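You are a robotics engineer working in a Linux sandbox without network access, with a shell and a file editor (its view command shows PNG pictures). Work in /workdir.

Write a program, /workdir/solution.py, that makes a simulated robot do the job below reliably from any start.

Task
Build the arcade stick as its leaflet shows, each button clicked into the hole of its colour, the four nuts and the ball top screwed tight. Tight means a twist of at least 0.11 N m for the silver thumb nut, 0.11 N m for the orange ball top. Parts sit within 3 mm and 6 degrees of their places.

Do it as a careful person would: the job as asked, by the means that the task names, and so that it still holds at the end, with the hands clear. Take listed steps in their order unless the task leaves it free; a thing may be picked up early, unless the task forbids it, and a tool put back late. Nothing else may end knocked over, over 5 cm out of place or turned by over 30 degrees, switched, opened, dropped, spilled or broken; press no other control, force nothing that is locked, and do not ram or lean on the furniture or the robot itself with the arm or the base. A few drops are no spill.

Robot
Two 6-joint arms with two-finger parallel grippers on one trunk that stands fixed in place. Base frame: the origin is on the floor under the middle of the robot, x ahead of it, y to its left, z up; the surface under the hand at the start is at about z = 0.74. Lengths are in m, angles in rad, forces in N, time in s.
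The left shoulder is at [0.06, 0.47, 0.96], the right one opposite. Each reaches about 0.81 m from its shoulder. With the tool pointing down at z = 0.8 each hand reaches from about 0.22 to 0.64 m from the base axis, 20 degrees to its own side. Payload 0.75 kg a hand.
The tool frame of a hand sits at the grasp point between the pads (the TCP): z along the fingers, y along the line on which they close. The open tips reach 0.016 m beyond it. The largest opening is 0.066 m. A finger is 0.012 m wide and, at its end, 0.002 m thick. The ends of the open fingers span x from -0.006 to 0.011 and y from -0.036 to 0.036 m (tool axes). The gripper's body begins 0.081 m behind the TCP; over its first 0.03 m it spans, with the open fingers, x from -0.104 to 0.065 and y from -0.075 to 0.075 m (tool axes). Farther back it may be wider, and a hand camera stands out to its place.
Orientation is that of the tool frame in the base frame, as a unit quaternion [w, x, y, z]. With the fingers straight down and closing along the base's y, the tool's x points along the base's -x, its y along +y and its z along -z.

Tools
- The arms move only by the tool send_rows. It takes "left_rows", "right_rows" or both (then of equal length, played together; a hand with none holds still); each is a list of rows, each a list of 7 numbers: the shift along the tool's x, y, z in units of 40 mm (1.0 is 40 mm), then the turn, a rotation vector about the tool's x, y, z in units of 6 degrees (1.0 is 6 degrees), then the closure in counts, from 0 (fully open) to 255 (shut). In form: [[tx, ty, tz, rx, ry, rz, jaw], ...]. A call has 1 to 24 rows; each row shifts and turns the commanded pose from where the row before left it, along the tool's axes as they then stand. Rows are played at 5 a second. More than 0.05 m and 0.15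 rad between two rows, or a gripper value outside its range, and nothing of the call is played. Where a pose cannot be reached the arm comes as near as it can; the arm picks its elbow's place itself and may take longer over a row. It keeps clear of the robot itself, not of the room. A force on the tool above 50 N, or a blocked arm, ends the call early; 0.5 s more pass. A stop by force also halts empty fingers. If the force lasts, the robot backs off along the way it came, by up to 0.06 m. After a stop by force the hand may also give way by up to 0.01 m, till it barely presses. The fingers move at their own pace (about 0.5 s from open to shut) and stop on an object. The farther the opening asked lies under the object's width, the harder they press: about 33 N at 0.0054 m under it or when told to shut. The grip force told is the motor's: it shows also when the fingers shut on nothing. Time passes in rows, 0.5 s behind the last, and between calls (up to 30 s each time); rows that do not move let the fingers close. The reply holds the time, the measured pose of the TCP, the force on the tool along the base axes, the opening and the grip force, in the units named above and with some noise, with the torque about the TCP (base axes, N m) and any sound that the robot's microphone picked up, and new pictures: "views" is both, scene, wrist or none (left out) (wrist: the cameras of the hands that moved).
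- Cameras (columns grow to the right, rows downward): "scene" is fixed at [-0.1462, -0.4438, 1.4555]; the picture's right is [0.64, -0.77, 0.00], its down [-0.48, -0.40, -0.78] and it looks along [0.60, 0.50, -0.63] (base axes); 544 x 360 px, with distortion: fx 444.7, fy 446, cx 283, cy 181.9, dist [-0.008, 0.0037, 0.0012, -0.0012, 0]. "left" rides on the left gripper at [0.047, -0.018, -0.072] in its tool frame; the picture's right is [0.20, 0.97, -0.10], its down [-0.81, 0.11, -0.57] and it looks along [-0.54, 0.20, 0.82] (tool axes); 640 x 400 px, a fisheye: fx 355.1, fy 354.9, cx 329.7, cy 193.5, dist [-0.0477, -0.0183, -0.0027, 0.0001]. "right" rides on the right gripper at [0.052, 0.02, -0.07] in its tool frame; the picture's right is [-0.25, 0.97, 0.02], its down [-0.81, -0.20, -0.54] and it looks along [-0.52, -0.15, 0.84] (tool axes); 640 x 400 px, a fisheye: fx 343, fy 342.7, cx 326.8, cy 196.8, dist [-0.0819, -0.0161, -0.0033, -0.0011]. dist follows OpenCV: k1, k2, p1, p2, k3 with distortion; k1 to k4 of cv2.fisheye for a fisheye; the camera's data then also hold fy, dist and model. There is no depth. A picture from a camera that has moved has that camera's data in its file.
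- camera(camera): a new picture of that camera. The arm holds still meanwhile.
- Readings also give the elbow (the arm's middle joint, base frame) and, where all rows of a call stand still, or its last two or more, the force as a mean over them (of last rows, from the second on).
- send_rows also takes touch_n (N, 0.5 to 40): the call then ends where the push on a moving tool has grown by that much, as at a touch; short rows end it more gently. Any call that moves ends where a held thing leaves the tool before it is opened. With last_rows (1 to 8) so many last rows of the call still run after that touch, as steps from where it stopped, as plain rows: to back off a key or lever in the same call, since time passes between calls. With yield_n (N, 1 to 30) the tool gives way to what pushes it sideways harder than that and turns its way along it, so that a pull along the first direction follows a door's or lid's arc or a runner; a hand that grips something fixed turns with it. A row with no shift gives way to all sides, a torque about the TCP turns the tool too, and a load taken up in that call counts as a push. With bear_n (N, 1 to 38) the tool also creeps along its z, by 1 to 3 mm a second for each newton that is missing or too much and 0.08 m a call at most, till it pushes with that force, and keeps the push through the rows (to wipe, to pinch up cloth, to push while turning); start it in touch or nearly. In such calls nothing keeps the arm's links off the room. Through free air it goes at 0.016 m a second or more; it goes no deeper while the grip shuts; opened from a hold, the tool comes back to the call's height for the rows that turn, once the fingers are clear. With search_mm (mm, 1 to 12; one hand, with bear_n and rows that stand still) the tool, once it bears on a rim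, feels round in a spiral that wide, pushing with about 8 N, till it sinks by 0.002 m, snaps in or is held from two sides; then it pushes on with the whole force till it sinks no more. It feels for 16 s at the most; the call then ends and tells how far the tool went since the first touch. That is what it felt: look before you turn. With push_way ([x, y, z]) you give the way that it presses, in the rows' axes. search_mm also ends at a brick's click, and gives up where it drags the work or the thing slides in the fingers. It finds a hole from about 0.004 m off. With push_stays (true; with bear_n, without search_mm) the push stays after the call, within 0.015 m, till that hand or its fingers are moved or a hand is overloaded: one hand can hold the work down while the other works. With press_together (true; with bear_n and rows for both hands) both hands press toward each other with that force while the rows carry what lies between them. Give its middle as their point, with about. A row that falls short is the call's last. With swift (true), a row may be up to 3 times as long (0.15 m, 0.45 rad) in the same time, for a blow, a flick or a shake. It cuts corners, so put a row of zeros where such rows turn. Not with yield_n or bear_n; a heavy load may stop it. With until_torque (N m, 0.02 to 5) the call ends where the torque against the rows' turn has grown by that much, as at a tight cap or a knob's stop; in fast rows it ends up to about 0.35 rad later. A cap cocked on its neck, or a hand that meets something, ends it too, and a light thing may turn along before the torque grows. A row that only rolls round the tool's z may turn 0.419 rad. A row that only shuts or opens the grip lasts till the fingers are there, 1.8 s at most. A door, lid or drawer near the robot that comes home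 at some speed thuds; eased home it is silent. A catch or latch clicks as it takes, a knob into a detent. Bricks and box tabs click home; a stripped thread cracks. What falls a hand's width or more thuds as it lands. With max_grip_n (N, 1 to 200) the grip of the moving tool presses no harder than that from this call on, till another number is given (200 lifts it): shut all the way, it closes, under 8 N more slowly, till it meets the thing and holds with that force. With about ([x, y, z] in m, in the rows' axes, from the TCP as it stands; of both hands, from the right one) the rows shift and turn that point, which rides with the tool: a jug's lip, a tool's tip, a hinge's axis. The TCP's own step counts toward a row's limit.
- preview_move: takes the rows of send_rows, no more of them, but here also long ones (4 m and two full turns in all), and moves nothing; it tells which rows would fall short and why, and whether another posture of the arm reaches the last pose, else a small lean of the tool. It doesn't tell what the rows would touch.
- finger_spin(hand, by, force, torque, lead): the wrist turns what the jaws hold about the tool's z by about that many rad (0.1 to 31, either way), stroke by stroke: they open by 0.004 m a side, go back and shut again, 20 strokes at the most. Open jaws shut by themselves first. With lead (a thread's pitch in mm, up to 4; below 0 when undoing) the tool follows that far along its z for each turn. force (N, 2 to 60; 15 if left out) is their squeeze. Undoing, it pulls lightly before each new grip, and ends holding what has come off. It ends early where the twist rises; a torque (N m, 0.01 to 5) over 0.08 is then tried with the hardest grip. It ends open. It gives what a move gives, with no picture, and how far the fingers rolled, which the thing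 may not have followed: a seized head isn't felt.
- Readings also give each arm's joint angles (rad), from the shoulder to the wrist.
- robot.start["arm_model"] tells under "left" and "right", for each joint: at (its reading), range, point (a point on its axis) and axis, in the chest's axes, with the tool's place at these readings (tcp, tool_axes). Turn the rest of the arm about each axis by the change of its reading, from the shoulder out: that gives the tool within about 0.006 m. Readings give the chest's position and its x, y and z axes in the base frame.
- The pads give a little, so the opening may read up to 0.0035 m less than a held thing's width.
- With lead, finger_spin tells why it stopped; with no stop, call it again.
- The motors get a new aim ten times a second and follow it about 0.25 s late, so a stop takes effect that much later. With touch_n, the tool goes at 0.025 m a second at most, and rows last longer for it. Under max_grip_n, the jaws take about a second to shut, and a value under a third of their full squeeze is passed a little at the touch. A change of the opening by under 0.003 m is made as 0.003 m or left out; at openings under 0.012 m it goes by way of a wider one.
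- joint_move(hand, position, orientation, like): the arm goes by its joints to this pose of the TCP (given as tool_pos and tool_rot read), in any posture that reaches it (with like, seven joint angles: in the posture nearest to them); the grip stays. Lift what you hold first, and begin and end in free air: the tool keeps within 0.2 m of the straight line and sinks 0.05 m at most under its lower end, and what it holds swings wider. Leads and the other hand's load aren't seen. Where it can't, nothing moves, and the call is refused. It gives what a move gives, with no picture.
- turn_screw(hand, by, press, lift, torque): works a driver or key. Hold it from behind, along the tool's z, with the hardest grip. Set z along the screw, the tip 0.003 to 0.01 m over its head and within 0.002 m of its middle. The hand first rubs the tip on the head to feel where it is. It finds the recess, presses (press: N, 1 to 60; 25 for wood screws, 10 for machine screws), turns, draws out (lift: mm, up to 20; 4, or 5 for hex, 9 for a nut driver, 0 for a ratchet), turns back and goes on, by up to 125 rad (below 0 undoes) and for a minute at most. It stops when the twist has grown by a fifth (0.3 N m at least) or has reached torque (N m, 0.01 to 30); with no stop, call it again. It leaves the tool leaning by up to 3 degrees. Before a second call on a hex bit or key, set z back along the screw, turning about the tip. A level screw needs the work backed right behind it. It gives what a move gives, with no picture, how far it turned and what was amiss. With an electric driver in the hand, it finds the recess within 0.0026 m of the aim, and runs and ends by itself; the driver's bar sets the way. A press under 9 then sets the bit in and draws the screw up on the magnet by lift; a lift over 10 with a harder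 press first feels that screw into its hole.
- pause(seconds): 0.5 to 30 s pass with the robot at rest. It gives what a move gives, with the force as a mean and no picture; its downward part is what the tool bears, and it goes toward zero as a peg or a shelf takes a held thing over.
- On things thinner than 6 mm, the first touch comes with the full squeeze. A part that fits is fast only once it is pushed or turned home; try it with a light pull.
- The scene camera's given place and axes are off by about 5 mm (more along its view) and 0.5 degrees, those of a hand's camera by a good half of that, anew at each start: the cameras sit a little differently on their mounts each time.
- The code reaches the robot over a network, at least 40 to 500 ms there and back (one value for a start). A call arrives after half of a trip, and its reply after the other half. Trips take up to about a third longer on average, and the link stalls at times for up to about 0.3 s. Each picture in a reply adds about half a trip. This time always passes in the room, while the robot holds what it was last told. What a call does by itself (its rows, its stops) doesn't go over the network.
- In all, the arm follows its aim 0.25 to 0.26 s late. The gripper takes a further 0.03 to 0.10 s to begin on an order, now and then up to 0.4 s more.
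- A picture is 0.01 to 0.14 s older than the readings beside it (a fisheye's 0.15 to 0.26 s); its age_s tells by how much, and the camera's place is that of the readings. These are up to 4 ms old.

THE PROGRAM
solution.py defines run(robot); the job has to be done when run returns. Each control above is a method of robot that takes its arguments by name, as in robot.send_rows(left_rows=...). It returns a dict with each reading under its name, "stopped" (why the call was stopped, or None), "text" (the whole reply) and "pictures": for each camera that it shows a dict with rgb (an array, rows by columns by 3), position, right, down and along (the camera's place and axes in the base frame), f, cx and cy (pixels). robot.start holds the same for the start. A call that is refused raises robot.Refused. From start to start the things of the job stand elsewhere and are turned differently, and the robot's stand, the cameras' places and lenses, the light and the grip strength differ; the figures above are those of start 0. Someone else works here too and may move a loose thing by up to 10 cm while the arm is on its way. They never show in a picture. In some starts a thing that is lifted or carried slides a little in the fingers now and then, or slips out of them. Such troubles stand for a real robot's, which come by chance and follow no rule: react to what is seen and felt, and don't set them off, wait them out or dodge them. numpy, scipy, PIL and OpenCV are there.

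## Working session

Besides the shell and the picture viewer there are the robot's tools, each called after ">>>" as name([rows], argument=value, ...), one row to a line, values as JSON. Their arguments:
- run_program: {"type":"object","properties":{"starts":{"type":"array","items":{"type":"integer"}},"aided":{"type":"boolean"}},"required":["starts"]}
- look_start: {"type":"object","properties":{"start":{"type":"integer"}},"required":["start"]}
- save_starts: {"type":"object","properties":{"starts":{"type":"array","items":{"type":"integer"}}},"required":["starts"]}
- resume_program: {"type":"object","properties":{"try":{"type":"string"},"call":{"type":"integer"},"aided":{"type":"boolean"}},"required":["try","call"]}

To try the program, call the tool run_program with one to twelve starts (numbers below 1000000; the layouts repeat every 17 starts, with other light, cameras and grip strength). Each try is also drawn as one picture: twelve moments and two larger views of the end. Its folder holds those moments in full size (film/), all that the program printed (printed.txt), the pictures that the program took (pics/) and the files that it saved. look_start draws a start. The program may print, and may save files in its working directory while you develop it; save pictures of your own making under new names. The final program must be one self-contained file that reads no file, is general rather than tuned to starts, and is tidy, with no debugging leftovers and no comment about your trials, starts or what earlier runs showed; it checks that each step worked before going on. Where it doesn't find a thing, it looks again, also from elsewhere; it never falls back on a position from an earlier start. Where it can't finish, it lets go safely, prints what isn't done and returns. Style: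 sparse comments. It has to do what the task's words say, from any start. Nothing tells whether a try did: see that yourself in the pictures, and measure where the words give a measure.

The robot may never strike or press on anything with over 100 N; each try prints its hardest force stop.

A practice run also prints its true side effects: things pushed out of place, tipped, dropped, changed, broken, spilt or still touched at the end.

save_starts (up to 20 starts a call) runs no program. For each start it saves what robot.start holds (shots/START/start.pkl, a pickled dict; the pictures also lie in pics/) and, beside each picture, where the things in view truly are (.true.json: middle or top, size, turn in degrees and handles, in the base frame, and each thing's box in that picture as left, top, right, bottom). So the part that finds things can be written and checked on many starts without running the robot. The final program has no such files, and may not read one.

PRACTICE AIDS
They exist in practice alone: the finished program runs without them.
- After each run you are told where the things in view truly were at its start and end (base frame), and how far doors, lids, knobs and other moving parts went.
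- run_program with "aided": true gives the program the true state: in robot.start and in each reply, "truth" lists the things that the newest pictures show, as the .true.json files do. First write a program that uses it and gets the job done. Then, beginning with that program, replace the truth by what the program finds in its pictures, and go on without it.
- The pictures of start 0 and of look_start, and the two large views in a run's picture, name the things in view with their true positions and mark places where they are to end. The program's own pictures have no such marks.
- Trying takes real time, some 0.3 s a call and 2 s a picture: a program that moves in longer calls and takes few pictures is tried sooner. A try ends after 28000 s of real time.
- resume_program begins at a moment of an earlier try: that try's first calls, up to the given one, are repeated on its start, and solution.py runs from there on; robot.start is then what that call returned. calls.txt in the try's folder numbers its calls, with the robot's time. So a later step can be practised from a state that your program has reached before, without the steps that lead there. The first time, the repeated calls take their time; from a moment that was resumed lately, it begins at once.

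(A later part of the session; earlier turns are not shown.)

View /workdir/v/a.png

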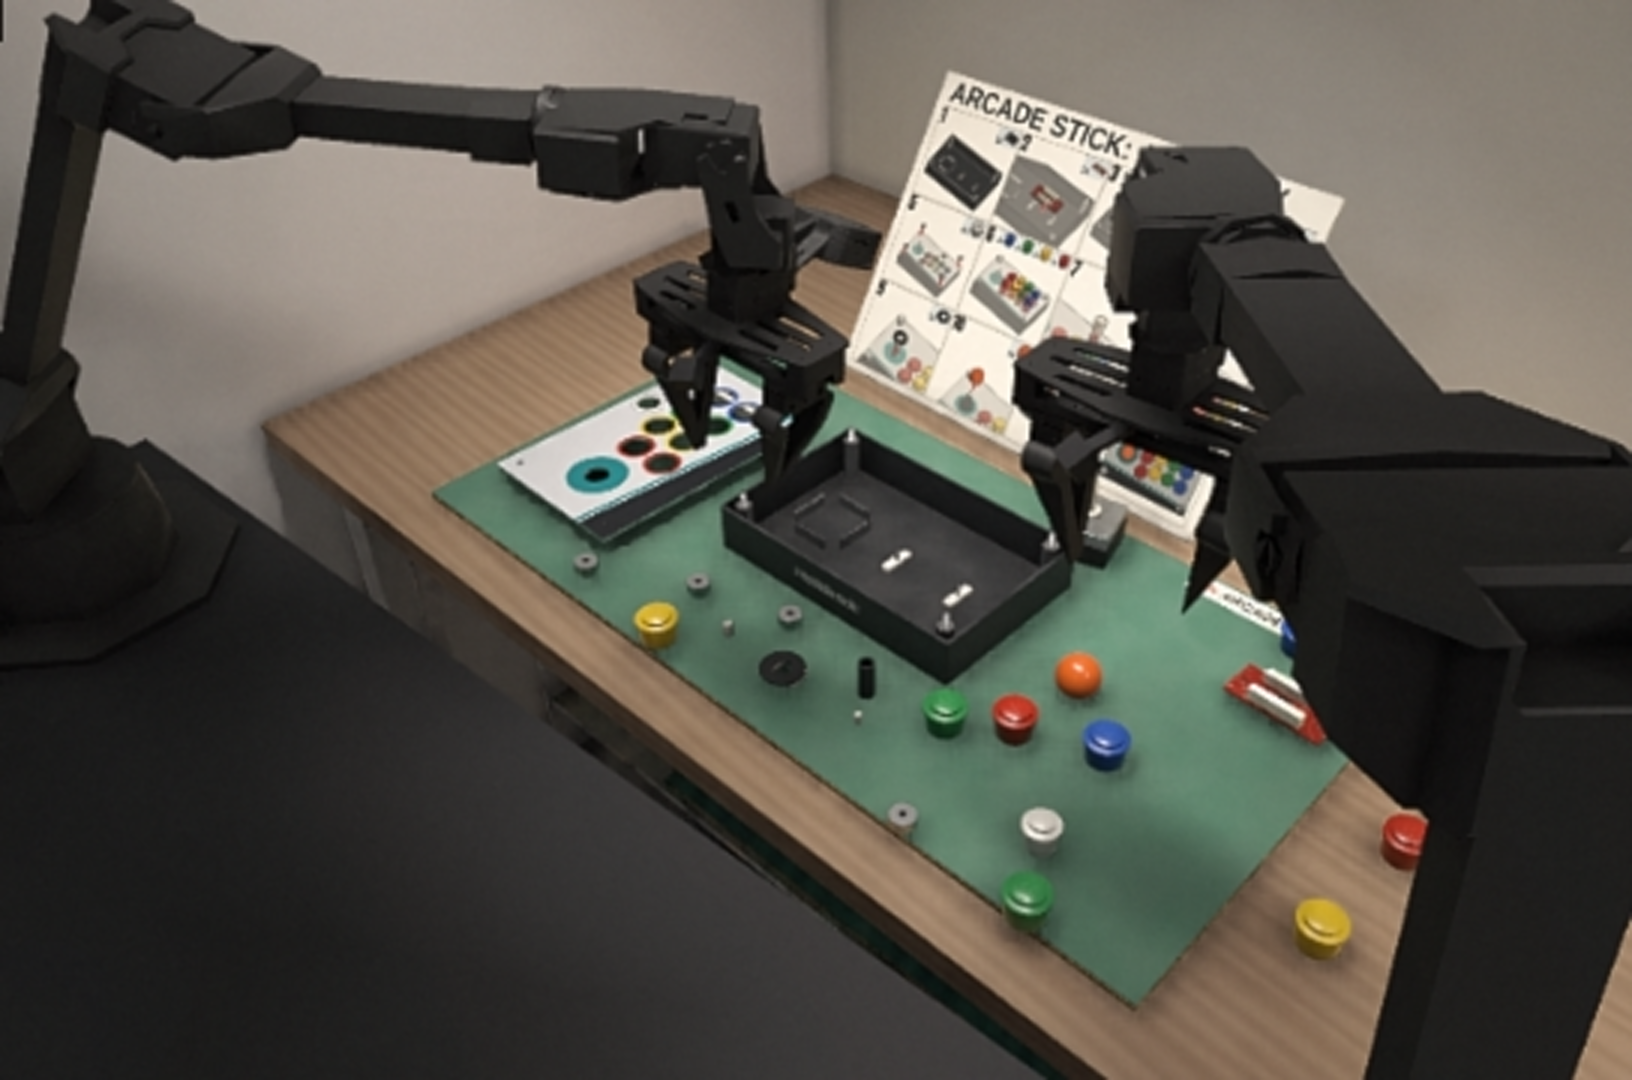

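View /workdir/v/b.png

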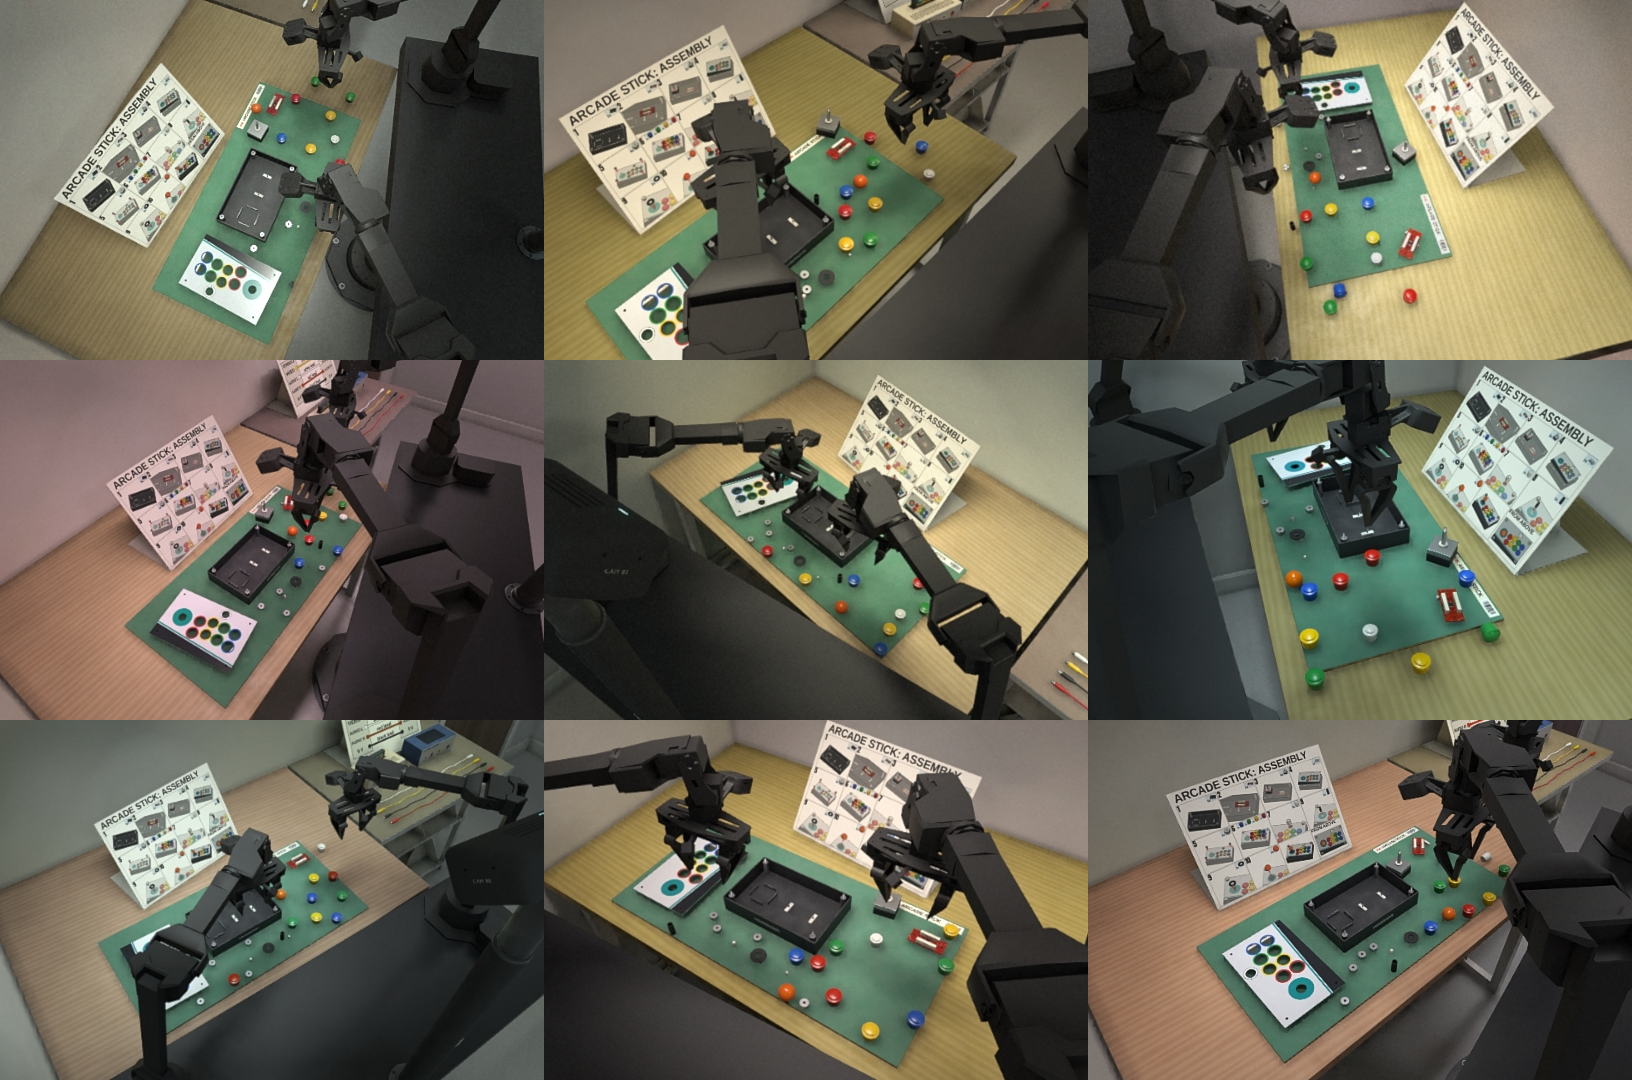

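View /workdir/v/c.png

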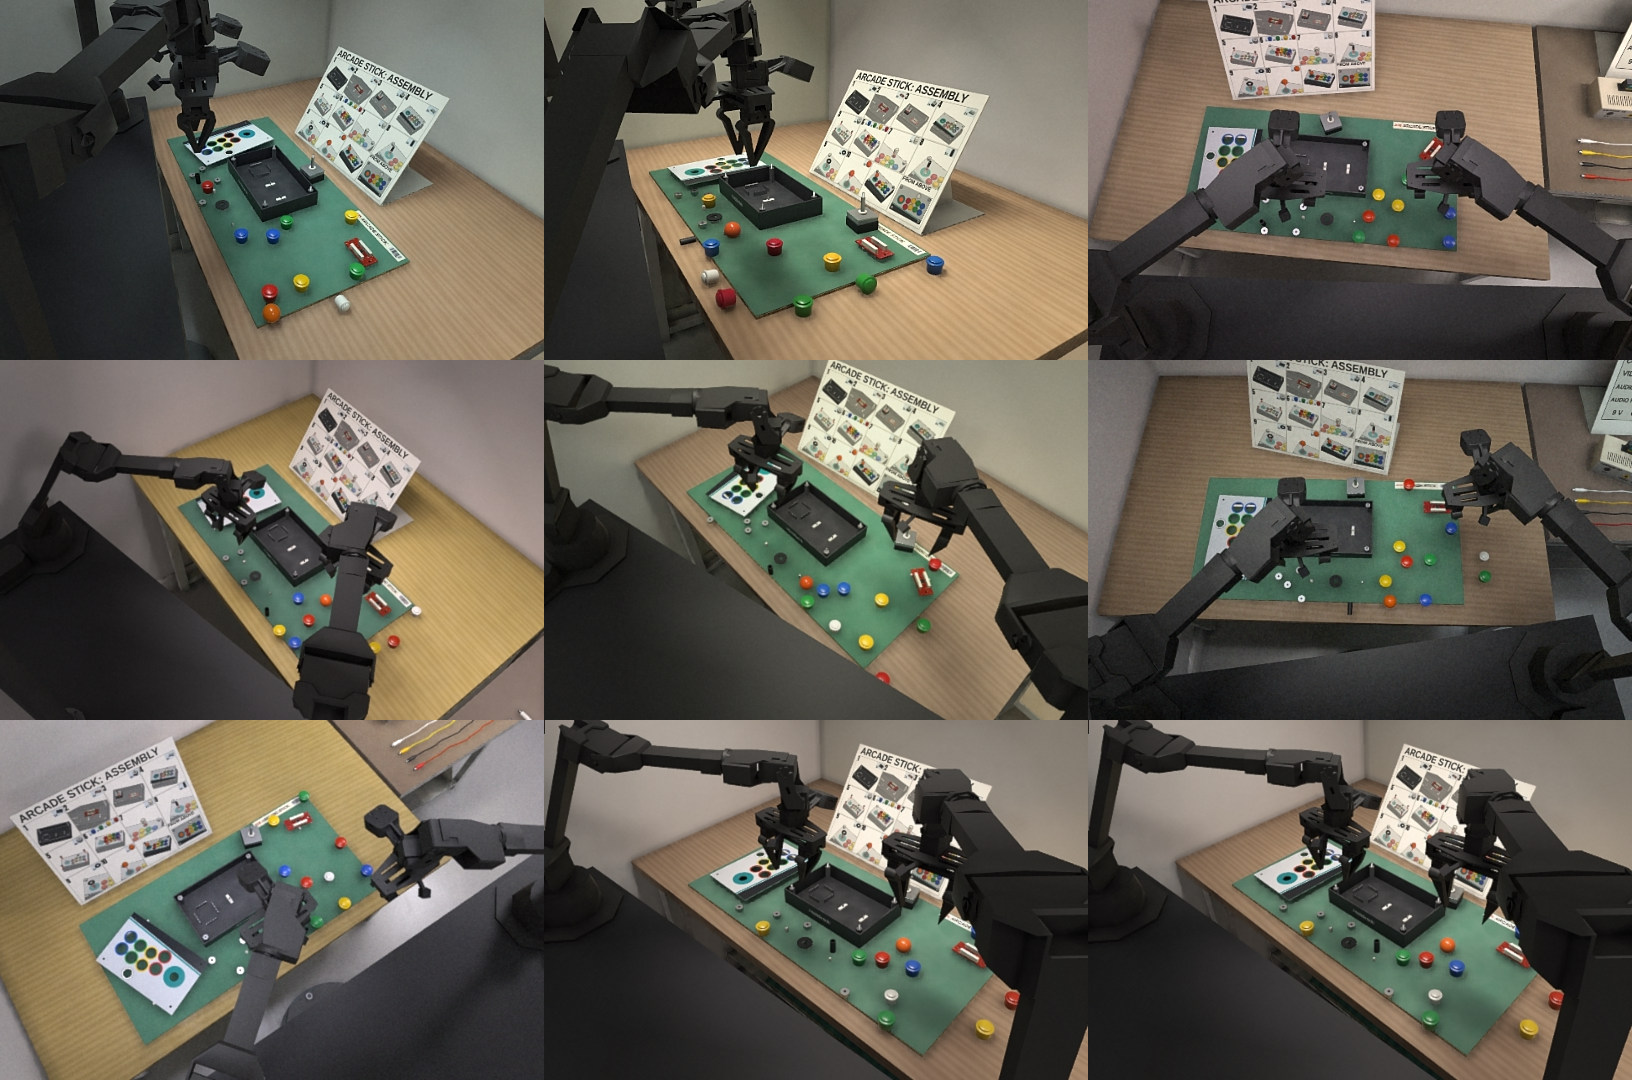

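```bash
cd /workdir && python3 -c "
import json,pickle,collections,numpy as np
A=collections.defaultdict(list)
for i in range(17):
    seen={}
    for c in ['scene','left','right']:
        d=json.load(open(f'shots/{i}/pics/000_{c}.true.json'))
        for t in d['things']:
            seen[(t['name'],tuple(t['centre']))]=t
    for (n,c),t in seen.items(): A[n].append((i,t))
for n,l in A.items():
    print('==',n,len(l))
    if 'button' in n or 'nut' in n:
        C=np.array([t['centre'] for i,t in l]); S=np.array([t['size'] for i,t in l]); print(C.min(0),C.max(0),S.min(0),S.max(0),set(t['tilt'] for i,t in l))
    else:
        for i,t in l: print(i,{k:v for k,v in t.items() if k not in('name','box')})
"
```

```text
== encoder board 17
0 {'centre': [0.571, -0.243, 0.762], 'size': [0.079, 0.036, 0.012], 'yaw': 83.0, 'tilt': 0, 'foot_top_z': [0.756, 0.767]}
1 {'centre': [0.552, -0.33, 0.757], 'size': [0.077, 0.035, 0.011], 'yaw': -103.0, 'tilt': 0, 'foot_top_z': [0.751, 0.763]}
2 {'centre': [0.546, -0.125, 0.752], 'size': [0.077, 0.034, 0.011], 'yaw': -89.0, 'tilt': 0, 'foot_top_z': [0.747, 0.758]}
3 {'centre': [0.552, -0.181, 0.75], 'size': [0.074, 0.034, 0.011], 'yaw': -135.0, 'tilt': 0, 'foot_top_z': [0.745, 0.756]}
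4 {'centre': [0.483, -0.201, 0.755], 'size': [0.075, 0.034, 0.011], 'yaw': 104.0, 'tilt': 0, 'foot_top_z': [0.75, 0.761]}
5 {'centre': [0.519, -0.206, 0.761], 'size': [0.08, 0.036, 0.012], 'yaw': -101.0, 'tilt': 0, 'foot_top_z': [0.755, 0.767]}
6 {'centre': [0.568, -0.278, 0.765], 'size': [0.078, 0.035, 0.012], 'yaw': 70.0, 'tilt': 0, 'foot_top_z': [0.76, 0.771]}
7 {'centre': [0.542, -0.242, 0.771], 'size': [0.079, 0.036, 0.012], 'yaw': -88.0, 'tilt': 0, 'foot_top_z': [0.765, 0.777]}
8 {'centre': [0.537, -0.293, 0.763], 'size': [0.08, 0.036, 0.012], 'yaw': -94.0, 'tilt': 0, 'foot_top_z': [0.757, 0.769]}
9 {'centre': [0.572, -0.205, 0.757], 'size': [0.077, 0.035, 0.011], 'yaw': -60.0, 'tilt': 0, 'foot_top_z': [0.751, 0.763]}
10 {'centre': [0.569, -0.179, 0.758], 'size': [0.077, 0.035, 0.011], 'yaw': -83.0, 'tilt': 0, 'foot_top_z': [0.752, 0.764]}
11 {'centre': [0.569, -0.017, 0.753], 'size': [0.074, 0.033, 0.011], 'yaw': -83.0, 'tilt': 0, 'foot_top_z': [0.748, 0.759]}
12 {'centre': [0.546, -0.156, 0.751], 'size': [0.077, 0.035, 0.011], 'yaw': 141.0, 'tilt': 0, 'foot_top_z': [0.746, 0.757]}
13 {'centre': [0.538, -0.313, 0.758], 'size': [0.075, 0.034, 0.011], 'yaw': -104.0, 'tilt': 0, 'foot_top_z': [0.752, 0.763]}
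14 {'centre': [0.481, -0.222, 0.751], 'size': [0.076, 0.034, 0.011], 'yaw': -139.0, 'tilt': 0, 'foot_top_z': [0.745, 0.757]}
15 {'centre': [0.54, -0.304, 0.758], 'size': [0.077, 0.034, 0.011], 'yaw': -99.0, 'tilt': 0, 'foot_top_z': [0.752, 0.763]}
16 {'centre': [0.628, -0.147, 0.753], 'size': [0.079, 0.036, 0.012], 'yaw': 82.0, 'tilt': 0, 'foot_top_z': [0.747, 0.759]}
== lever unit 16
0 {'centre': [0.647, -0.029, 0.789], 'size': [0.052, 0.052, 0.082], 'yaw': -78.0, 'tilt': 0, 'foot_top_z': [0.748, 0.83]}
1 {'centre': [0.588, -0.221, 0.783], 'size': [0.05, 0.05, 0.08], 'yaw': -108.0, 'tilt': 0, 'foot_top_z': [0.743, 0.824]}
2 {'centre': [0.617, -0.15, 0.779], 'size': [0.05, 0.05, 0.079], 'yaw': -62.0, 'tilt': 0, 'foot_top_z': [0.739, 0.818]}
3 {'centre': [0.642, 0.069, 0.776], 'size': [0.048, 0.048, 0.077], 'yaw': 112.0, 'tilt': 0, 'foot_top_z': [0.737, 0.815]}
4 {'centre': [0.536, -0.105, 0.781], 'size': [0.048, 0.048, 0.077], 'yaw': 92.0, 'tilt': 0, 'foot_top_z': [0.742, 0.82]}
5 {'centre': [0.624, 0.03, 0.789], 'size': [0.052, 0.052, 0.083], 'yaw': -129.0, 'tilt': 0, 'foot_top_z': [0.747, 0.83]}
6 {'centre': [0.626, -0.151, 0.792], 'size': [0.051, 0.051, 0.081], 'yaw': 128.0, 'tilt': 0, 'foot_top_z': [0.752, 0.833]}
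7 {'centre': [0.585, -0.124, 0.798], 'size': [0.051, 0.051, 0.082], 'yaw': -168.0, 'tilt': 0, 'foot_top_z': [0.757, 0.839]}
8 {'centre': [0.59, -0.177, 0.79], 'size': [0.052, 0.052, 0.083], 'yaw': 95.0, 'tilt': 0, 'foot_top_z': [0.749, 0.832]}
9 {'centre': [0.562, -0.077, 0.783], 'size': [0.05, 0.05, 0.08], 'yaw': 87.0, 'tilt': 0, 'foot_top_z': [0.744, 0.823]}
10 {'centre': [0.578, 0.112, 0.784], 'size': [0.05, 0.05, 0.08], 'yaw': 102.0, 'tilt': 0, 'foot_top_z': [0.744, 0.825]}
11 {'centre': [0.596, 0.076, 0.779], 'size': [0.048, 0.048, 0.077], 'yaw': 91.0, 'tilt': 0, 'foot_top_z': [0.741, 0.818]}
12 {'centre': [0.618, 0.128, 0.778], 'size': [0.05, 0.05, 0.08], 'yaw': 22.0, 'tilt': 0, 'foot_top_z': [0.738, 0.818]}
14 {'centre': [0.569, -0.135, 0.777], 'size': [0.05, 0.05, 0.079], 'yaw': -72.0, 'tilt': 0, 'foot_top_z': [0.738, 0.817]}
15 {'centre': [0.627, -0.083, 0.784], 'size': [0.05, 0.05, 0.08], 'yaw': 84.0, 'tilt': 0, 'foot_top_z': [0.744, 0.824]}
16 {'centre': [0.654, 0.0, 0.78], 'size': [0.051, 0.051, 0.082], 'yaw': -107.0, 'tilt': 0, 'foot_top_z': [0.739, 0.821]}
== control panel 17
0 {'centre': [0.512, 0.344, 0.763], 'size': [0.248, 0.159, 0.003], 'yaw': -5.0, 'tilt': 0, 'foot_top_z': [0.762, 0.765]}
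1 {'centre': [0.574, 0.232, 0.758], 'size': [0.241, 0.154, 0.003], 'yaw': -16.0, 'tilt': 0, 'foot_top_z': [0.757, 0.76]}
2 {'centre': [0.429, 0.424, 0.754], 'size': [0.239, 0.153, 0.003], 'yaw': 2.0, 'tilt': 0, 'foot_top_z': [0.752, 0.755]}
3 {'centre': [0.521, 0.374, 0.752], 'size': [0.233, 0.149, 0.003], 'yaw': 173.0, 'tilt': 0, 'foot_top_z': [0.75, 0.753]}
4 {'centre': [0.521, 0.336, 0.757], 'size': [0.233, 0.149, 0.003], 'yaw': 176.0, 'tilt': 0, 'foot_top_z': [0.755, 0.758]}
5 {'centre': [0.525, 0.379, 0.763], 'size': [0.25, 0.16, 0.003], 'yaw': 149.0, 'tilt': 0, 'foot_top_z': [0.761, 0.764]}
6 {'centre': [0.52, 0.302, 0.767], 'size': [0.244, 0.156, 0.003], 'yaw': 5.0, 'tilt': 0, 'foot_top_z': [0.766, 0.768]}
7 {'centre': [0.417, 0.321, 0.772], 'size': [0.247, 0.158, 0.003], 'yaw': 180.0, 'tilt': 0, 'foot_top_z': [0.771, 0.774]}
8 {'centre': [0.471, 0.296, 0.764], 'size': [0.25, 0.16, 0.003], 'yaw': -4.0, 'tilt': 0, 'foot_top_z': [0.763, 0.766]}
9 {'centre': [0.592, 0.346, 0.758], 'size': [0.24, 0.153, 0.003], 'yaw': -12.0, 'tilt': 0, 'foot_top_z': [0.757, 0.76]}
10 {'centre': [0.399, 0.355, 0.759], 'size': [0.241, 0.154, 0.003], 'yaw': -162.0, 'tilt': 0, 'foot_top_z': [0.758, 0.761]}
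11 {'centre': [0.404, 0.506, 0.755], 'size': [0.232, 0.148, 0.003], 'yaw': 10.0, 'tilt': 0, 'foot_top_z': [0.754, 0.756]}
12 {'centre': [0.475, 0.399, 0.753], 'size': [0.241, 0.154, 0.003], 'yaw': -1.0, 'tilt': 0, 'foot_top_z': [0.751, 0.754]}
13 {'centre': [0.572, 0.24, 0.759], 'size': [0.234, 0.15, 0.003], 'yaw': 160.0, 'tilt': 0, 'foot_top_z': [0.758, 0.761]}
14 {'centre': [0.523, 0.347, 0.753], 'size': [0.238, 0.153, 0.003], 'yaw': 178.0, 'tilt': 0, 'foot_top_z': [0.751, 0.754]}
15 {'centre': [0.527, 0.253, 0.759], 'size': [0.24, 0.153, 0.003], 'yaw': -12.0, 'tilt': 0, 'foot_top_z': [0.758, 0.761]}
16 {'centre': [0.49, 0.407, 0.755], 'size': [0.247, 0.158, 0.003], 'yaw': 24.0, 'tilt': 0, 'foot_top_z': [0.753, 0.756]}
== shaft sleeve 17
0 {'centre': [0.394, 0.003, 0.764], 'size': [0.013, 0.013, 0.032], 'yaw': 1.0, 'tilt': 0, 'foot_top_z': [0.748, 0.779]}
1 {'centre': [0.404, 0.215, 0.759], 'size': [0.013, 0.013, 0.031], 'yaw': -120.0, 'tilt': 0, 'foot_top_z': [0.743, 0.774]}
2 {'centre': [0.469, 0.032, 0.754], 'size': [0.013, 0.013, 0.031], 'yaw': -132.0, 'tilt': 0, 'foot_top_z': [0.739, 0.77]}
3 {'centre': [0.293, -0.042, 0.745], 'size': [0.012, 0.012, 0.03], 'yaw': -6.0, 'tilt': 0, 'foot_top_z': [0.73, 0.76]}
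4 {'centre': [0.322, -0.048, 0.757], 'size': [0.012, 0.012, 0.03], 'yaw': 112.0, 'tilt': 0, 'foot_top_z': [0.742, 0.772]}
5 {'centre': [0.36, -0.006, 0.763], 'size': [0.013, 0.013, 0.032], 'yaw': -3.0, 'tilt': 0, 'foot_top_z': [0.747, 0.779]}
6 {'centre': [0.352, 0.267, 0.768], 'size': [0.013, 0.013, 0.031], 'yaw': -55.0, 'tilt': 0, 'foot_top_z': [0.752, 0.783]}
7 {'centre': [0.317, -0.018, 0.773], 'size': [0.013, 0.013, 0.032], 'yaw': 0.0, 'tilt': 0, 'foot_top_z': [0.757, 0.789]}
8 {'centre': [0.299, 0.22, 0.765], 'size': [0.013, 0.013, 0.032], 'yaw': 3.0, 'tilt': 0, 'foot_top_z': [0.749, 0.781]}
9 {'centre': [0.4, 0.2, 0.759], 'size': [0.013, 0.013, 0.031], 'yaw': -148.0, 'tilt': 0, 'foot_top_z': [0.744, 0.774]}
10 {'centre': [0.275, 0.191, 0.76], 'size': [0.013, 0.013, 0.031], 'yaw': -44.0, 'tilt': 0, 'foot_top_z': [0.744, 0.775]}
11 {'centre': [0.262, 0.163, 0.739], 'size': [0.012, 0.012, 0.03], 'yaw': 96.0, 'tilt': 90, 'foot_top_z': [0.73, 0.748]}
12 {'centre': [0.326, 0.293, 0.753], 'size': [0.013, 0.013, 0.031], 'yaw': -112.0, 'tilt': 0, 'foot_top_z': [0.738, 0.769]}
13 {'centre': [0.324, -0.104, 0.76], 'size': [0.012, 0.012, 0.03], 'yaw': 63.0, 'tilt': 0, 'foot_top_z': [0.745, 0.775]}
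14 {'centre': [0.3, 0.107, 0.753], 'size': [0.013, 0.013, 0.031], 'yaw': 155.0, 'tilt': 0, 'foot_top_z': [0.738, 0.768]}
15 {'centre': [0.291, -0.024, 0.743], 'size': [0.013, 0.013, 0.031], 'yaw': 80.0, 'tilt': 90, 'foot_top_z': [0.735, 0.75]}
16 {'centre': [0.344, 0.026, 0.755], 'size': [0.013, 0.013, 0.032], 'yaw': 121.0, 'tilt': 0, 'foot_top_z': [0.739, 0.771]}
== dust washer 17
0 {'centre': [0.368, 0.063, 0.757], 'size': [0.036, 0.036, 0.002], 'yaw': -110.0, 'tilt': 0, 'foot_top_z': [0.756, 0.758]}
1 {'centre': [0.401, -0.008, 0.752], 'size': [0.035, 0.035, 0.002], 'yaw': 86.0, 'tilt': 0, 'foot_top_z': [0.751, 0.753]}
2 {'centre': [0.316, 0.148, 0.748], 'size': [0.034, 0.034, 0.002], 'yaw': -118.0, 'tilt': 0, 'foot_top_z': [0.747, 0.749]}
3 {'centre': [0.379, 0.121, 0.746], 'size': [0.034, 0.034, 0.002], 'yaw': -109.0, 'tilt': 0, 'foot_top_z': [0.745, 0.747]}
4 {'centre': [0.35, 0.106, 0.751], 'size': [0.034, 0.034, 0.002], 'yaw': -101.0, 'tilt': 0, 'foot_top_z': [0.75, 0.752]}
5 {'centre': [0.351, 0.122, 0.756], 'size': [0.036, 0.036, 0.002], 'yaw': 86.0, 'tilt': 0, 'foot_top_z': [0.755, 0.757]}
6 {'centre': [0.372, 0.038, 0.761], 'size': [0.035, 0.035, 0.002], 'yaw': 75.0, 'tilt': 0, 'foot_top_z': [0.76, 0.762]}
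7 {'centre': [0.308, 0.037, 0.766], 'size': [0.036, 0.036, 0.002], 'yaw': -93.0, 'tilt': 0, 'foot_top_z': [0.765, 0.767]}
8 {'centre': [0.333, 0.013, 0.758], 'size': [0.036, 0.036, 0.002], 'yaw': -121.0, 'tilt': 0, 'foot_top_z': [0.757, 0.759]}
9 {'centre': [0.414, 0.104, 0.752], 'size': [0.035, 0.035, 0.002], 'yaw': -107.0, 'tilt': 0, 'foot_top_z': [0.751, 0.753]}
10 {'centre': [0.315, 0.072, 0.753], 'size': [0.035, 0.035, 0.002], 'yaw': 103.0, 'tilt': 0, 'foot_top_z': [0.752, 0.754]}
11 {'centre': [0.328, 0.225, 0.749], 'size': [0.033, 0.033, 0.002], 'yaw': 95.0, 'tilt': 0, 'foot_top_z': [0.748, 0.75]}
12 {'centre': [0.342, 0.127, 0.747], 'size': [0.035, 0.035, 0.002], 'yaw': 68.0, 'tilt': 0, 'foot_top_z': [0.746, 0.748]}
13 {'centre': [0.394, 0.002, 0.753], 'size': [0.034, 0.034, 0.002], 'yaw': -111.0, 'tilt': 0, 'foot_top_z': [0.752, 0.754]}
14 {'centre': [0.346, 0.11, 0.746], 'size': [0.034, 0.034, 0.002], 'yaw': 91.0, 'tilt': 0, 'foot_top_z': [0.745, 0.747]}
15 {'centre': [0.367, 0.003, 0.753], 'size': [0.034, 0.034, 0.002], 'yaw': 86.0, 'tilt': 0, 'foot_top_z': [0.752, 0.754]}
16 {'centre': [0.38, 0.123, 0.748], 'size': [0.036, 0.036, 0.002], 'yaw': -110.0, 'tilt': 0, 'foot_top_z': [0.747, 0.749]}
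== silver thumb nut 68
[ 0.264 -0.129  0.737] [0.526 0.375 0.764] [0.018 0.018 0.013] [0.02  0.02  0.014] {0, 90, 11}
== red arcade button 34
[ 0.211 -0.408  0.743] [0.617 0.216 0.771] [0.031 0.031 0.027] [0.033 0.033 0.029] {0, 84}
== yellow arcade button 34
[ 0.261 -0.38   0.748] [0.664 0.299 0.771] [0.031 0.031 0.027] [0.033 0.033 0.029] {0}
== green arcade button 34
[ 0.262 -0.439  0.743] [0.686 0.043 0.771] [0.031 0.031 0.027] [0.033 0.033 0.029] {0, 84}
== blue arcade button 18
[ 0.238 -0.333  0.744] [0.636 0.057 0.771] [0.031 0.031 0.027] [0.033 0.033 0.029] {0, 84}
```

```bash
cd /workdir && cat > solution.py <<'E'
import numpy as np, pickle
from scipy.spatial.transform import Rotation as Rot

def q2R(q): return Rot.from_quat([q[1],q[2],q[3],q[0]]).as_matrix()
DOWN=np.diag([-1.,1,-1])
def run(robot):
    S={'r':robot.start}
    cmd={h:(np.array(robot.start[h+'_tool_pos']),q2R(robot.start[h+'_tool_rot'])) for h in('left','right')}
    print(robot.start.keys())
    print(robot.start.get('truth'))
    def go(h,p,R,jaw=0,**kw):
        p0,R0=cmd[h]; p=np.array(p,float)
        rv=Rot.from_matrix(R0.T@R).as_rotvec()
        n=int(max(1,np.ceil(np.linalg.norm(p-p0)/0.03),np.ceil(np.linalg.norm(rv)/0.12)))
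        rows=[]
        for i in range(n):
            Ri=R0@Rot.from_rotvec(rv*i/n).as_matrix()
            rows.append(list(Ri.T@(p-p0)/n/0.04)+list(rv/n/np.radians(6))+[jaw])
        rows+= [[0]*6+[jaw]]*2
        r=robot.send_rows(**{h+'_rows':rows},**kw)
        cmd[h]=(p,R)
        print(h,'cmd',p,'got',np.array(r[h+'_tool_pos'])-p, np.degrees(Rot.from_matrix(q2R(r[h+'_tool_rot'])@R.T).as_rotvec()), r['stopped'])
        return r
    Rp=Rot.from_euler('y',-35,degrees=True).as_matrix()@DOWN
    r=go('left',[0.52,0.1,1.0],Rp,views='wrist'); print(r['text']); print(r.keys())
    for y in (0.22,0.12,0.02):
        for x,z in((0.70,1.0),(0.67,0.93),(0.64,0.88)):
            r=go('left',[x,y,z],Rp,views='wrist')
            print([t['name'] for t in r.get('truth',[])])
    r=go('left',[0.5,0.1,0.95],Rot.from_euler('y',25,degrees=True).as_matrix()@DOWN,views='wrist')
    for t in r.get('truth',[]): print(t)
    r=go('left',[0.45,0.34,0.93],Rot.from_euler('y',25,degrees=True).as_matrix()@DOWN,views='wrist')
    for t in r.get('truth',[]): print(t)
    r=go('right',[0.56,-0.24,0.83],DOWN,views='wrist')
    for t in r.get('truth',[]): print(t)
    r=go('right',[0.45,-0.1,0.84],DOWN,views='wrist')
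    for t in r.get('truth',[]): print(t)
E
```

```text
(no output)
```

>>> run_program(starts=[0], aided=true)

```text
start 0: the program ran to its end; ended at 31 s after 14 calls; force stops 0; side effects: none; picture: runs/003_start0/film.png
truly, at the start (base frame, m): encoder board middle [0.571, -0.243, 0.762], turned 83.0 degrees; lever unit middle [0.647, -0.029, 0.789], turned -78.0 degrees; control panel middle [0.512, 0.344, 0.763], turned -5.0 degrees; shaft sleeve middle [0.394, 0.003, 0.764], turned 1.0 degrees; dust washer middle [0.368, 0.063, 0.757], turned -110.0 degrees; silver thumb nut middle [0.356, 0.27, 0.755], turned 30.0 degrees; silver thumb nut middle [0.312, -0.096, 0.755], turned -94.0 degrees; silver thumb nut middle [0.414, 0.096, 0.755], turned 57.0 degrees; silver thumb nut middle [0.396, 0.18, 0.755], turned -134.0 degrees; red arcade button middle [0.509, -0.362, 0.754], turned -25.0 degrees; red arcade button middle [0.43, -0.105, 0.762], turned -9.0 degrees; yellow arcade button middle [0.338, 0.166, 0.762], turned 128.0 degrees; yellow arcade button middle [0.41, -0.347, 0.754], turned 73.0 degrees; green arcade button middle [0.404, -0.063, 0.762], turned 76.0 degrees; green arcade button middle [0.307, -0.198, 0.762], turned -104.0 degrees; blue arcade button middle [0.45, -0.168, 0.762], turned 100.0 degrees
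truly, at the end (base frame, m): encoder board middle [0.571, -0.243, 0.762], turned 83.0 degrees; lever unit middle [0.647, -0.029, 0.789], turned -78.0 degrees; control panel middle [0.512, 0.344, 0.763], turned -5.0 degrees; shaft sleeve middle [0.394, 0.003, 0.764], turned 1.0 degrees; dust washer middle [0.368, 0.063, 0.757], turned -110.0 degrees; silver thumb nut middle [0.356, 0.27, 0.755], turned 30.0 degrees; silver thumb nut middle [0.312, -0.096, 0.755], turned -94.0 degrees; silver thumb nut middle [0.414, 0.096, 0.755], turned 57.0 degrees; silver thumb nut middle [0.396, 0.18, 0.755], turned -134.0 degrees; red arcade button middle [0.509, -0.362, 0.754], turned -25.0 degrees; red arcade button middle [0.43, -0.105, 0.762], turned -9.0 degrees; yellow arcade button middle [0.338, 0.166, 0.762], turned 128.0 degrees; yellow arcade button middle [0.41, -0.347, 0.754], turned 73.0 degrees; green arcade button middle [0.404, -0.063, 0.762], turned 76.0 degrees; green arcade button middle [0.307, -0.198, 0.762], turned -104.0 degrees; blue arcade button middle [0.45, -0.168, 0.762], turned 100.0 degrees
t': 0, 'foot_top_z': [0.748, 0.776]}
right cmd [ 0.45 -0.1   0.84] got [-0.0041 -0.0038 -0.0123] [-1.14583882  1.14583882  0.11458388] None
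{'name': 'encoder board', 'centre': [0.571, -0.243, 0.762], 'size': [0.079, 0.036, 0.012], 'yaw': 83.0, 'tilt': 0, 'foot_top_z': [0.756, 0.767]}
{'name': 'lever unit', 'centre': [0.647, -0.029, 0.789], 'size': [0.052, 0.052, 0.082], 'yaw': -78.0, 'tilt': 0, 'foot_top_z': [0.748, 0.83]}
{'name': 'control panel', 'centre': [0.512, 0.344, 0.763], 'size': [0.248, 0.159, 0.003], 'yaw': -5.0, 'tilt': 0, 'foot_top_z': [0.762, 0.765]}
{'name': 'shaft sleeve', 'centre': [0.394, 0.003, 0.764], 'size': [0.013, 0.013, 0.032], 'yaw': 1.0, 'tilt': 0, 'foot_top_z': [0.748, 0.779]}
{'name': 'dust washer', 'centre': [0.368, 0.063, 0.757], 'size': [0.036, 0.036, 0.002], 'yaw': -110.0, 'tilt': 0, 'foot_top_z': [0.756, 0.758]}
{'name': 'silver thumb nut', 'centre': [0.356, 0.27, 0.755], 'size': [0.019, 0.019, 0.014], 'yaw': 30.0, 'tilt': 0, 'foot_top_z': [0.748, 0.762]}
{'name': 'silver thumb nut', 'centre': [0.312, -0.096, 0.755], 'size': [0.019, 0.019, 0.014], 'yaw': -94.0, 'tilt': 0, 'foot_top_z': [0.748, 0.762]}
{'name': 'silver thumb nut', 'centre': [0.414, 0.096, 0.755], 'size': [0.019, 0.019, 0.014], 'yaw': 57.0, 'tilt': 0, 'foot_top_z': [0.748, 0.762]}
{'name': 'silver thumb nut', 'centre': [0.396, 0.18, 0.755], 'size': [0.019, 0.019, 0.014], 'yaw': -134.0, 'tilt': 0, 'foot_top_z': [0.748, 0.762]}
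{'name': 'red arcade button', 'centre': [0.509, -0.362, 0.754], 'size': [0.033, 0.033, 0.028], 'yaw': -25.0, 'tilt': 0, 'foot_top_z': [0.74, 0.768]}
{'name': 'red arcade button', 'centre': [0.43, -0.105, 0.762], 'size': [0.033, 0.033, 0.028], 'yaw': -9.0, 'tilt': 0, 'foot_top_z': [0.748, 0.776]}
{'name': 'yellow arcade button', 'centre': [0.338, 0.166, 0.762], 'size': [0.033, 0.033, 0.028], 'yaw': 128.0, 'tilt': 0, 'foot_top_z': [0.748, 0.776]}
{'name': 'yellow arcade button', 'centre': [0.41, -0.347, 0.754], 'size': [0.033, 0.033, 0.028], 'yaw': 73.0, 'tilt': 0, 'foot_top_z': [0.74, 0.768]}
{'name': 'green arcade button', 'centre': [0.404, -0.063, 0.762], 'size': [0.033, 0.033, 0.028], 'yaw': 76.0, 'tilt': 0, 'foot_top_z': [0.748, 0.776]}
{'name': 'green arcade button', 'centre': [0.307, -0.198, 0.762], 'size': [0.033, 0.033, 0.028], 'yaw': -104.0, 'tilt': 0, 'foot_top_z': [0.748, 0.776]}
{'name': 'blue arcade button', 'centre': [0.45, -0.168, 0.762], 'size': [0.033, 0.033, 0.028], 'yaw': 100.0, 'tilt': 0, 'foot_top_z': [0.748, 0.776]}
```

```bash
cd /workdir && grep -v "^{'name" runs/003_start0/printed.txt | cut -c1-400; ls -R runs/003_start0 | head -80; cat runs/003_start0/calls.txt | cut -c1-200
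```

```text
dict_keys(['stopped', 'text', 'clock', 'left_tool_pos', 'left_tool_rot', 'left_force', 'left_moment', 'left_width', 'left_finger_force', 'left_joint angles', 'left_elbow', 'right_tool_pos', 'right_tool_rot', 'right_force', 'right_moment', 'right_width', 'right_finger_force', 'right_joint angles', 'right_elbow', 'chest position', 'chest axes', 'truth', 'pictures', 'arm_model'])
[{'name': 'encoder board', 'centre': [0.571, -0.243, 0.762], 'size': [0.079, 0.036, 0.012], 'yaw': 83.0, 'tilt': 0, 'foot_top_z': [0.756, 0.767]}, {'name': 'lever unit', 'centre': [0.647, -0.029, 0.789], 'size': [0.052, 0.052, 0.082], 'yaw': -78.0, 'tilt': 0, 'foot_top_z': [0.748, 0.83]}, {'name': 'control panel', 'centre': [0.512, 0.344, 0.763], 'size': [0.248, 0.159, 0.003], 'yaw': -5.0, 'tilt':
left cmd [0.52 0.1  1.  ] got [-0.0035  0.0006 -0.0005] [-0.00591218  0.44915795 -0.36227942] None
clock: 2.5
left_tool_pos: [0.5165, 0.1006, 0.9995]
left_tool_rot: [0.297, 0.003, 0.955, -0.001]
left_force: [-6.9, 7.7, -1.9]
left_mean force: [-7.63, 8.14, -1.54]
left_moment: [0.11, 0.12, -0.02]
left_width: 0.066
left_finger_force: 0.0
left_joint angles: [0.82, 0.538, 0.0, 1.11, -0.48, 1.105, 0.948]
left_elbow: [0.2001, 0.32, 1.1869]
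right_tool_pos: [0.3626, -0.206, 1.0076]
right_tool_rot: [-0.008, -0.003, 1.0, -0.007]
right_force: [2.5, 1.8, 1.3]
right_mean force: [1.57, 2.05, 0.79]
right_moment: [-0.06, 0.1, -0.02]
right_width: 0.066
right_finger_force: 0.1
right_joint angles: [0.717, 0.166, 0.0, 1.534, 0.0, 1.463, 0.712]
right_elbow: [0.142, -0.3989, 1.246]
left joints allow a turn about the tool's z of: [4.014, -2.094]
chest position: [0.0, 0.0001, 0.9599]
chest axes: [[1.0, 0.0, 0.0], [0.0, 1.0, 0.0], [0.0, 0.0, 1.0]]
dict_keys(['stopped', 'text', 'clock', 'left_tool_pos', 'left_tool_rot', 'left_force', 'left_mean force', 'left_moment', 'left_width', 'left_finger_force', 'left_joint angles', 'left_elbow', 'right_tool_pos', 'right_tool_rot', 'right_force', 'right_mean force', 'right_moment', 'right_width', 'right_finger_force', 'right_joint angles', 'right_elbow', "left joints allow a turn about the tool's z of"
left cmd [0.7  0.22 1.  ] got [-0.02   -0.0125 -0.0038] [-0.57487679  0.81138016  0.29926192] None
['encoder board', 'lever unit', 'control panel', 'shaft sleeve', 'dust washer', 'silver thumb nut', 'silver thumb nut', 'silver thumb nut', 'silver thumb nut', 'red arcade button', 'red arcade button', 'yellow arcade button', 'yellow arcade button', 'green arcade button', 'green arcade button', 'blue arcade button']
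left cmd [0.67 0.22 0.93] got [-0.0203 -0.0097 -0.017 ] [0.07482711 1.64541104 0.14374154] None
['encoder board', 'lever unit', 'control panel', 'shaft sleeve', 'dust washer', 'silver thumb nut', 'silver thumb nut', 'silver thumb nut', 'silver thumb nut', 'red arcade button', 'red arcade button', 'yellow arcade button', 'yellow arcade button', 'green arcade button', 'green arcade button', 'blue arcade button']
left cmd [0.64 0.22 0.88] got [-0.0205 -0.0109 -0.0153] [0.18405754 1.53567699 0.17814659] None
['encoder board', 'lever unit', 'control panel', 'shaft sleeve', 'dust washer', 'silver thumb nut', 'silver thumb nut', 'silver thumb nut', 'silver thumb nut', 'red arcade button', 'red arcade button', 'yellow arcade button', 'yellow arcade button', 'green arcade button', 'green arcade button', 'blue arcade button']
left cmd [0.7  0.12 1.  ] got [-0.0409  0.0261 -0.0495] [-0.13784895  0.92092485  0.43720102] None
['encoder board', 'lever unit', 'control panel', 'shaft sleeve', 'dust washer', 'silver thumb nut', 'silver thumb nut', 'silver thumb nut', 'silver thumb nut', 'red arcade button', 'red arcade button', 'yellow arcade button', 'yellow arcade button', 'green arcade button', 'green arcade button', 'blue arcade button']
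left cmd [0.67 0.12 0.93] got [-0.0413  0.0253 -0.0594] [0.10932501 1.3929035  0.03447004] None
['encoder board', 'lever unit', 'control panel', 'shaft sleeve', 'dust washer', 'silver thumb nut', 'silver thumb nut', 'silver thumb nut', 'silver thumb nut', 'red arcade button', 'red arcade button', 'yellow arcade button', 'yellow arcade button', 'green arcade button', 'green arcade button', 'blue arcade button']
left cmd [0.64 0.12 0.88] got [-0.0421  0.0248 -0.0576] [0.21845714 1.06398903 0.06887927] None
['encoder board', 'lever unit', 'control panel', 'shaft sleeve', 'dust washer', 'silver thumb nut', 'silver thumb nut', 'silver thumb nut', 'silver thumb nut', 'red arcade button', 'red arcade button', 'yellow arcade button', 'yellow arcade button', 'green arcade button', 'green arcade button', 'blue arcade button']
left cmd [0.7  0.02 1.  ] got [-0.0661  0.0714 -0.0963] [-0.50009257  0.44915436  0.44300881] None
['encoder board', 'lever unit', 'control panel', 'shaft sleeve', 'dust washer', 'silver thumb nut', 'silver thumb nut', 'silver thumb nut', 'silver thumb nut', 'red arcade button', 'red arcade button', 'yellow arcade button', 'yellow arcade button', 'green arcade button', 'green arcade button', 'blue arcade button']
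left cmd [0.67 0.02 0.93] got [-0.0689  0.0713 -0.1121] [0.47149064 1.17355793 0.02853825] None
['encoder board', 'lever unit', 'control panel', 'shaft sleeve', 'dust washer', 'silver thumb nut', 'silver thumb nut', 'silver thumb nut', 'silver thumb nut', 'red arcade button', 'red arcade button', 'yellow arcade button', 'yellow arcade button', 'green arcade button', 'green arcade button', 'blue arcade button']
left cmd [0.64 0.02 0.88] got [-0.0437  0.0751 -0.0695] [-2.36950957 -3.06556656  1.41623902] None
['encoder board', 'lever unit', 'control panel', 'shaft sleeve', 'dust washer', 'silver thumb nut', 'silver thumb nut', 'silver thumb nut', 'silver thumb nut', 'red arcade button', 'red arcade button', 'yellow arcade button', 'yellow arcade button', 'green arcade button', 'green arcade button', 'blue arcade button']
left cmd [0.5  0.1  0.95] got [-0.0706  0.0687 -0.1081] [ 0.31076997  0.76595639 -0.18624954] None
left cmd [0.45 0.34 0.93] got [-0.069   0.0638 -0.1055] [-1.00712303  0.54247048  0.2232738 ] None
right cmd [ 0.56 -0.24  0.83] got [-0.0028  0.0014  0.0005] [ 0.22918205  0.34377307 -0.11459102] None
right cmd [ 0.45 -0.1   0.84] got [-0.0041 -0.0038 -0.0123] [-1.14583882  1.14583882  0.11458388] None
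runs/003_start0:
calls.txt
film
film.png
pics
printed.txt
solution.py

runs/003_start0/film:
00_0s.png
01_7s.png
02_7s.png
03_12s.png
04_12s.png
05_18s.png
06_18s.png
07_25s.png
08_25s.png
09_31s.png
10_31s.png
11_31s.png

runs/003_start0/pics:
000_left.json
000_left.png
000_right.json
000_right.png
000_scene.json
000_scene.png
001_left.json
001_left.png
002_left.json
002_left.png
003_left.json
003_left.png
005_left.json
005_left.png
006_left.json
006_left.png
007_left.json
007_left.png
009_left.json
009_left.png
010_left.json
010_left.png
011_left.json
011_left.png
013_left.json
013_left.png
014_left.json
014_left.png
015_left.json
015_left.png
017_right.json
017_right.png
018_right.json
018_right.png
1 2.5 s send_rows
2 4.9 s send_rows
3 7.0 s send_rows
4 8.7 s send_rows
5 10.4 s send_rows
6 12.3 s send_rows
7 13.9 s send_rows
8 15.7 s send_rows
9 17.7 s send_rows
10 19.3 s send_rows
11 22.4 s send_rows
12 25.4 s send_rows
13 28.4 s send_rows
14 30.9 s send_rows
```

View /workdir/runs/003_start0/film.png

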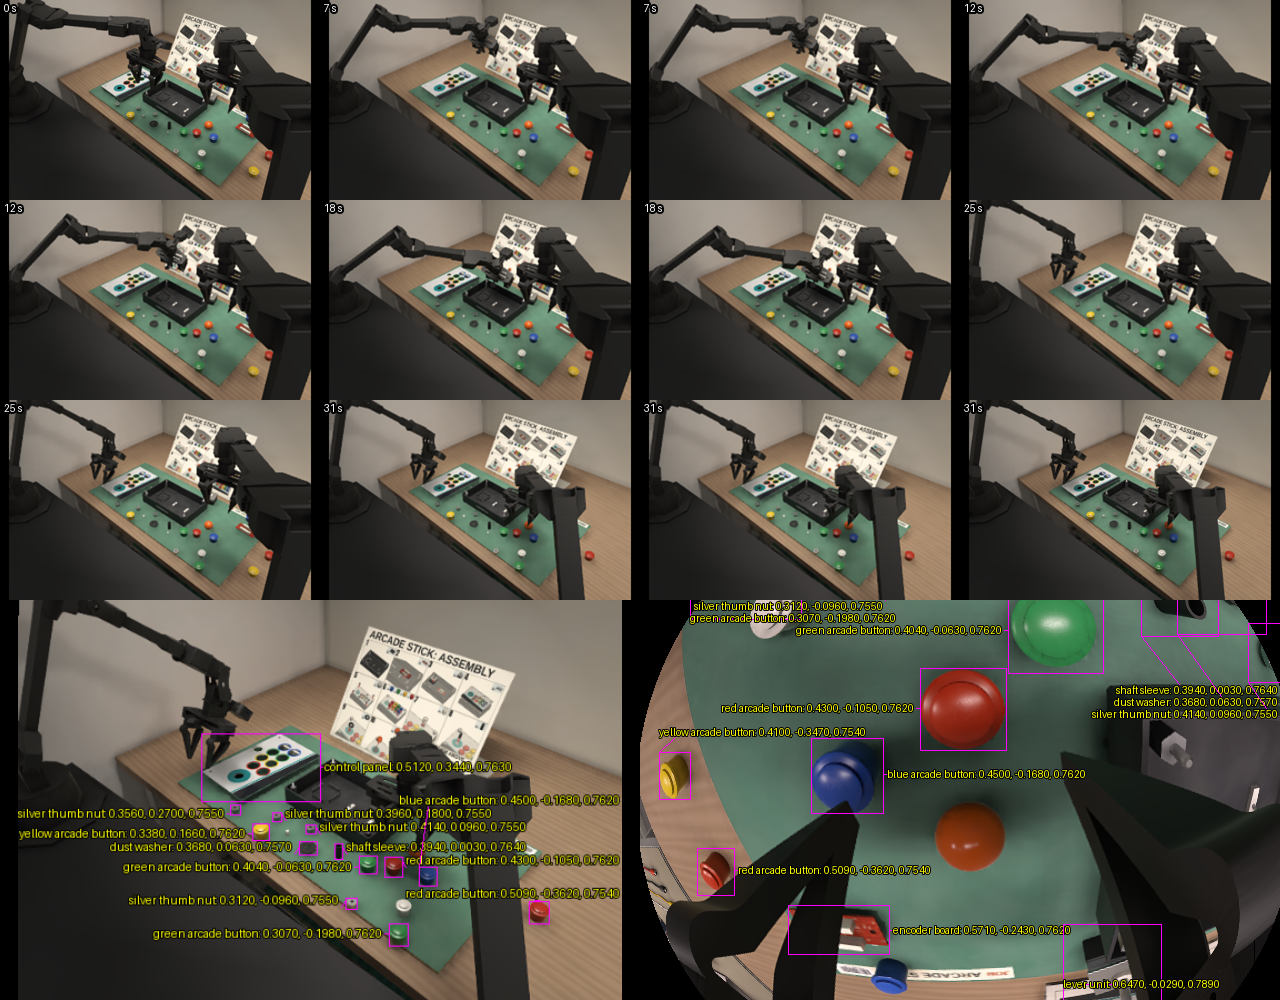

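```bash
cd /workdir && python3 -c "
import cv2,numpy as np
ims=[cv2.imread(f'runs/003_start0/pics/{i:03d}_left.png')[::-1,::-1] for i in [1,2,3,5,6,7,9,10,11]]
cv2.imwrite('v/b.png',np.vstack([np.hstack(ims[i*3:i*3+3]) for i in range(3)]))
"
```

```text
(no output)
```

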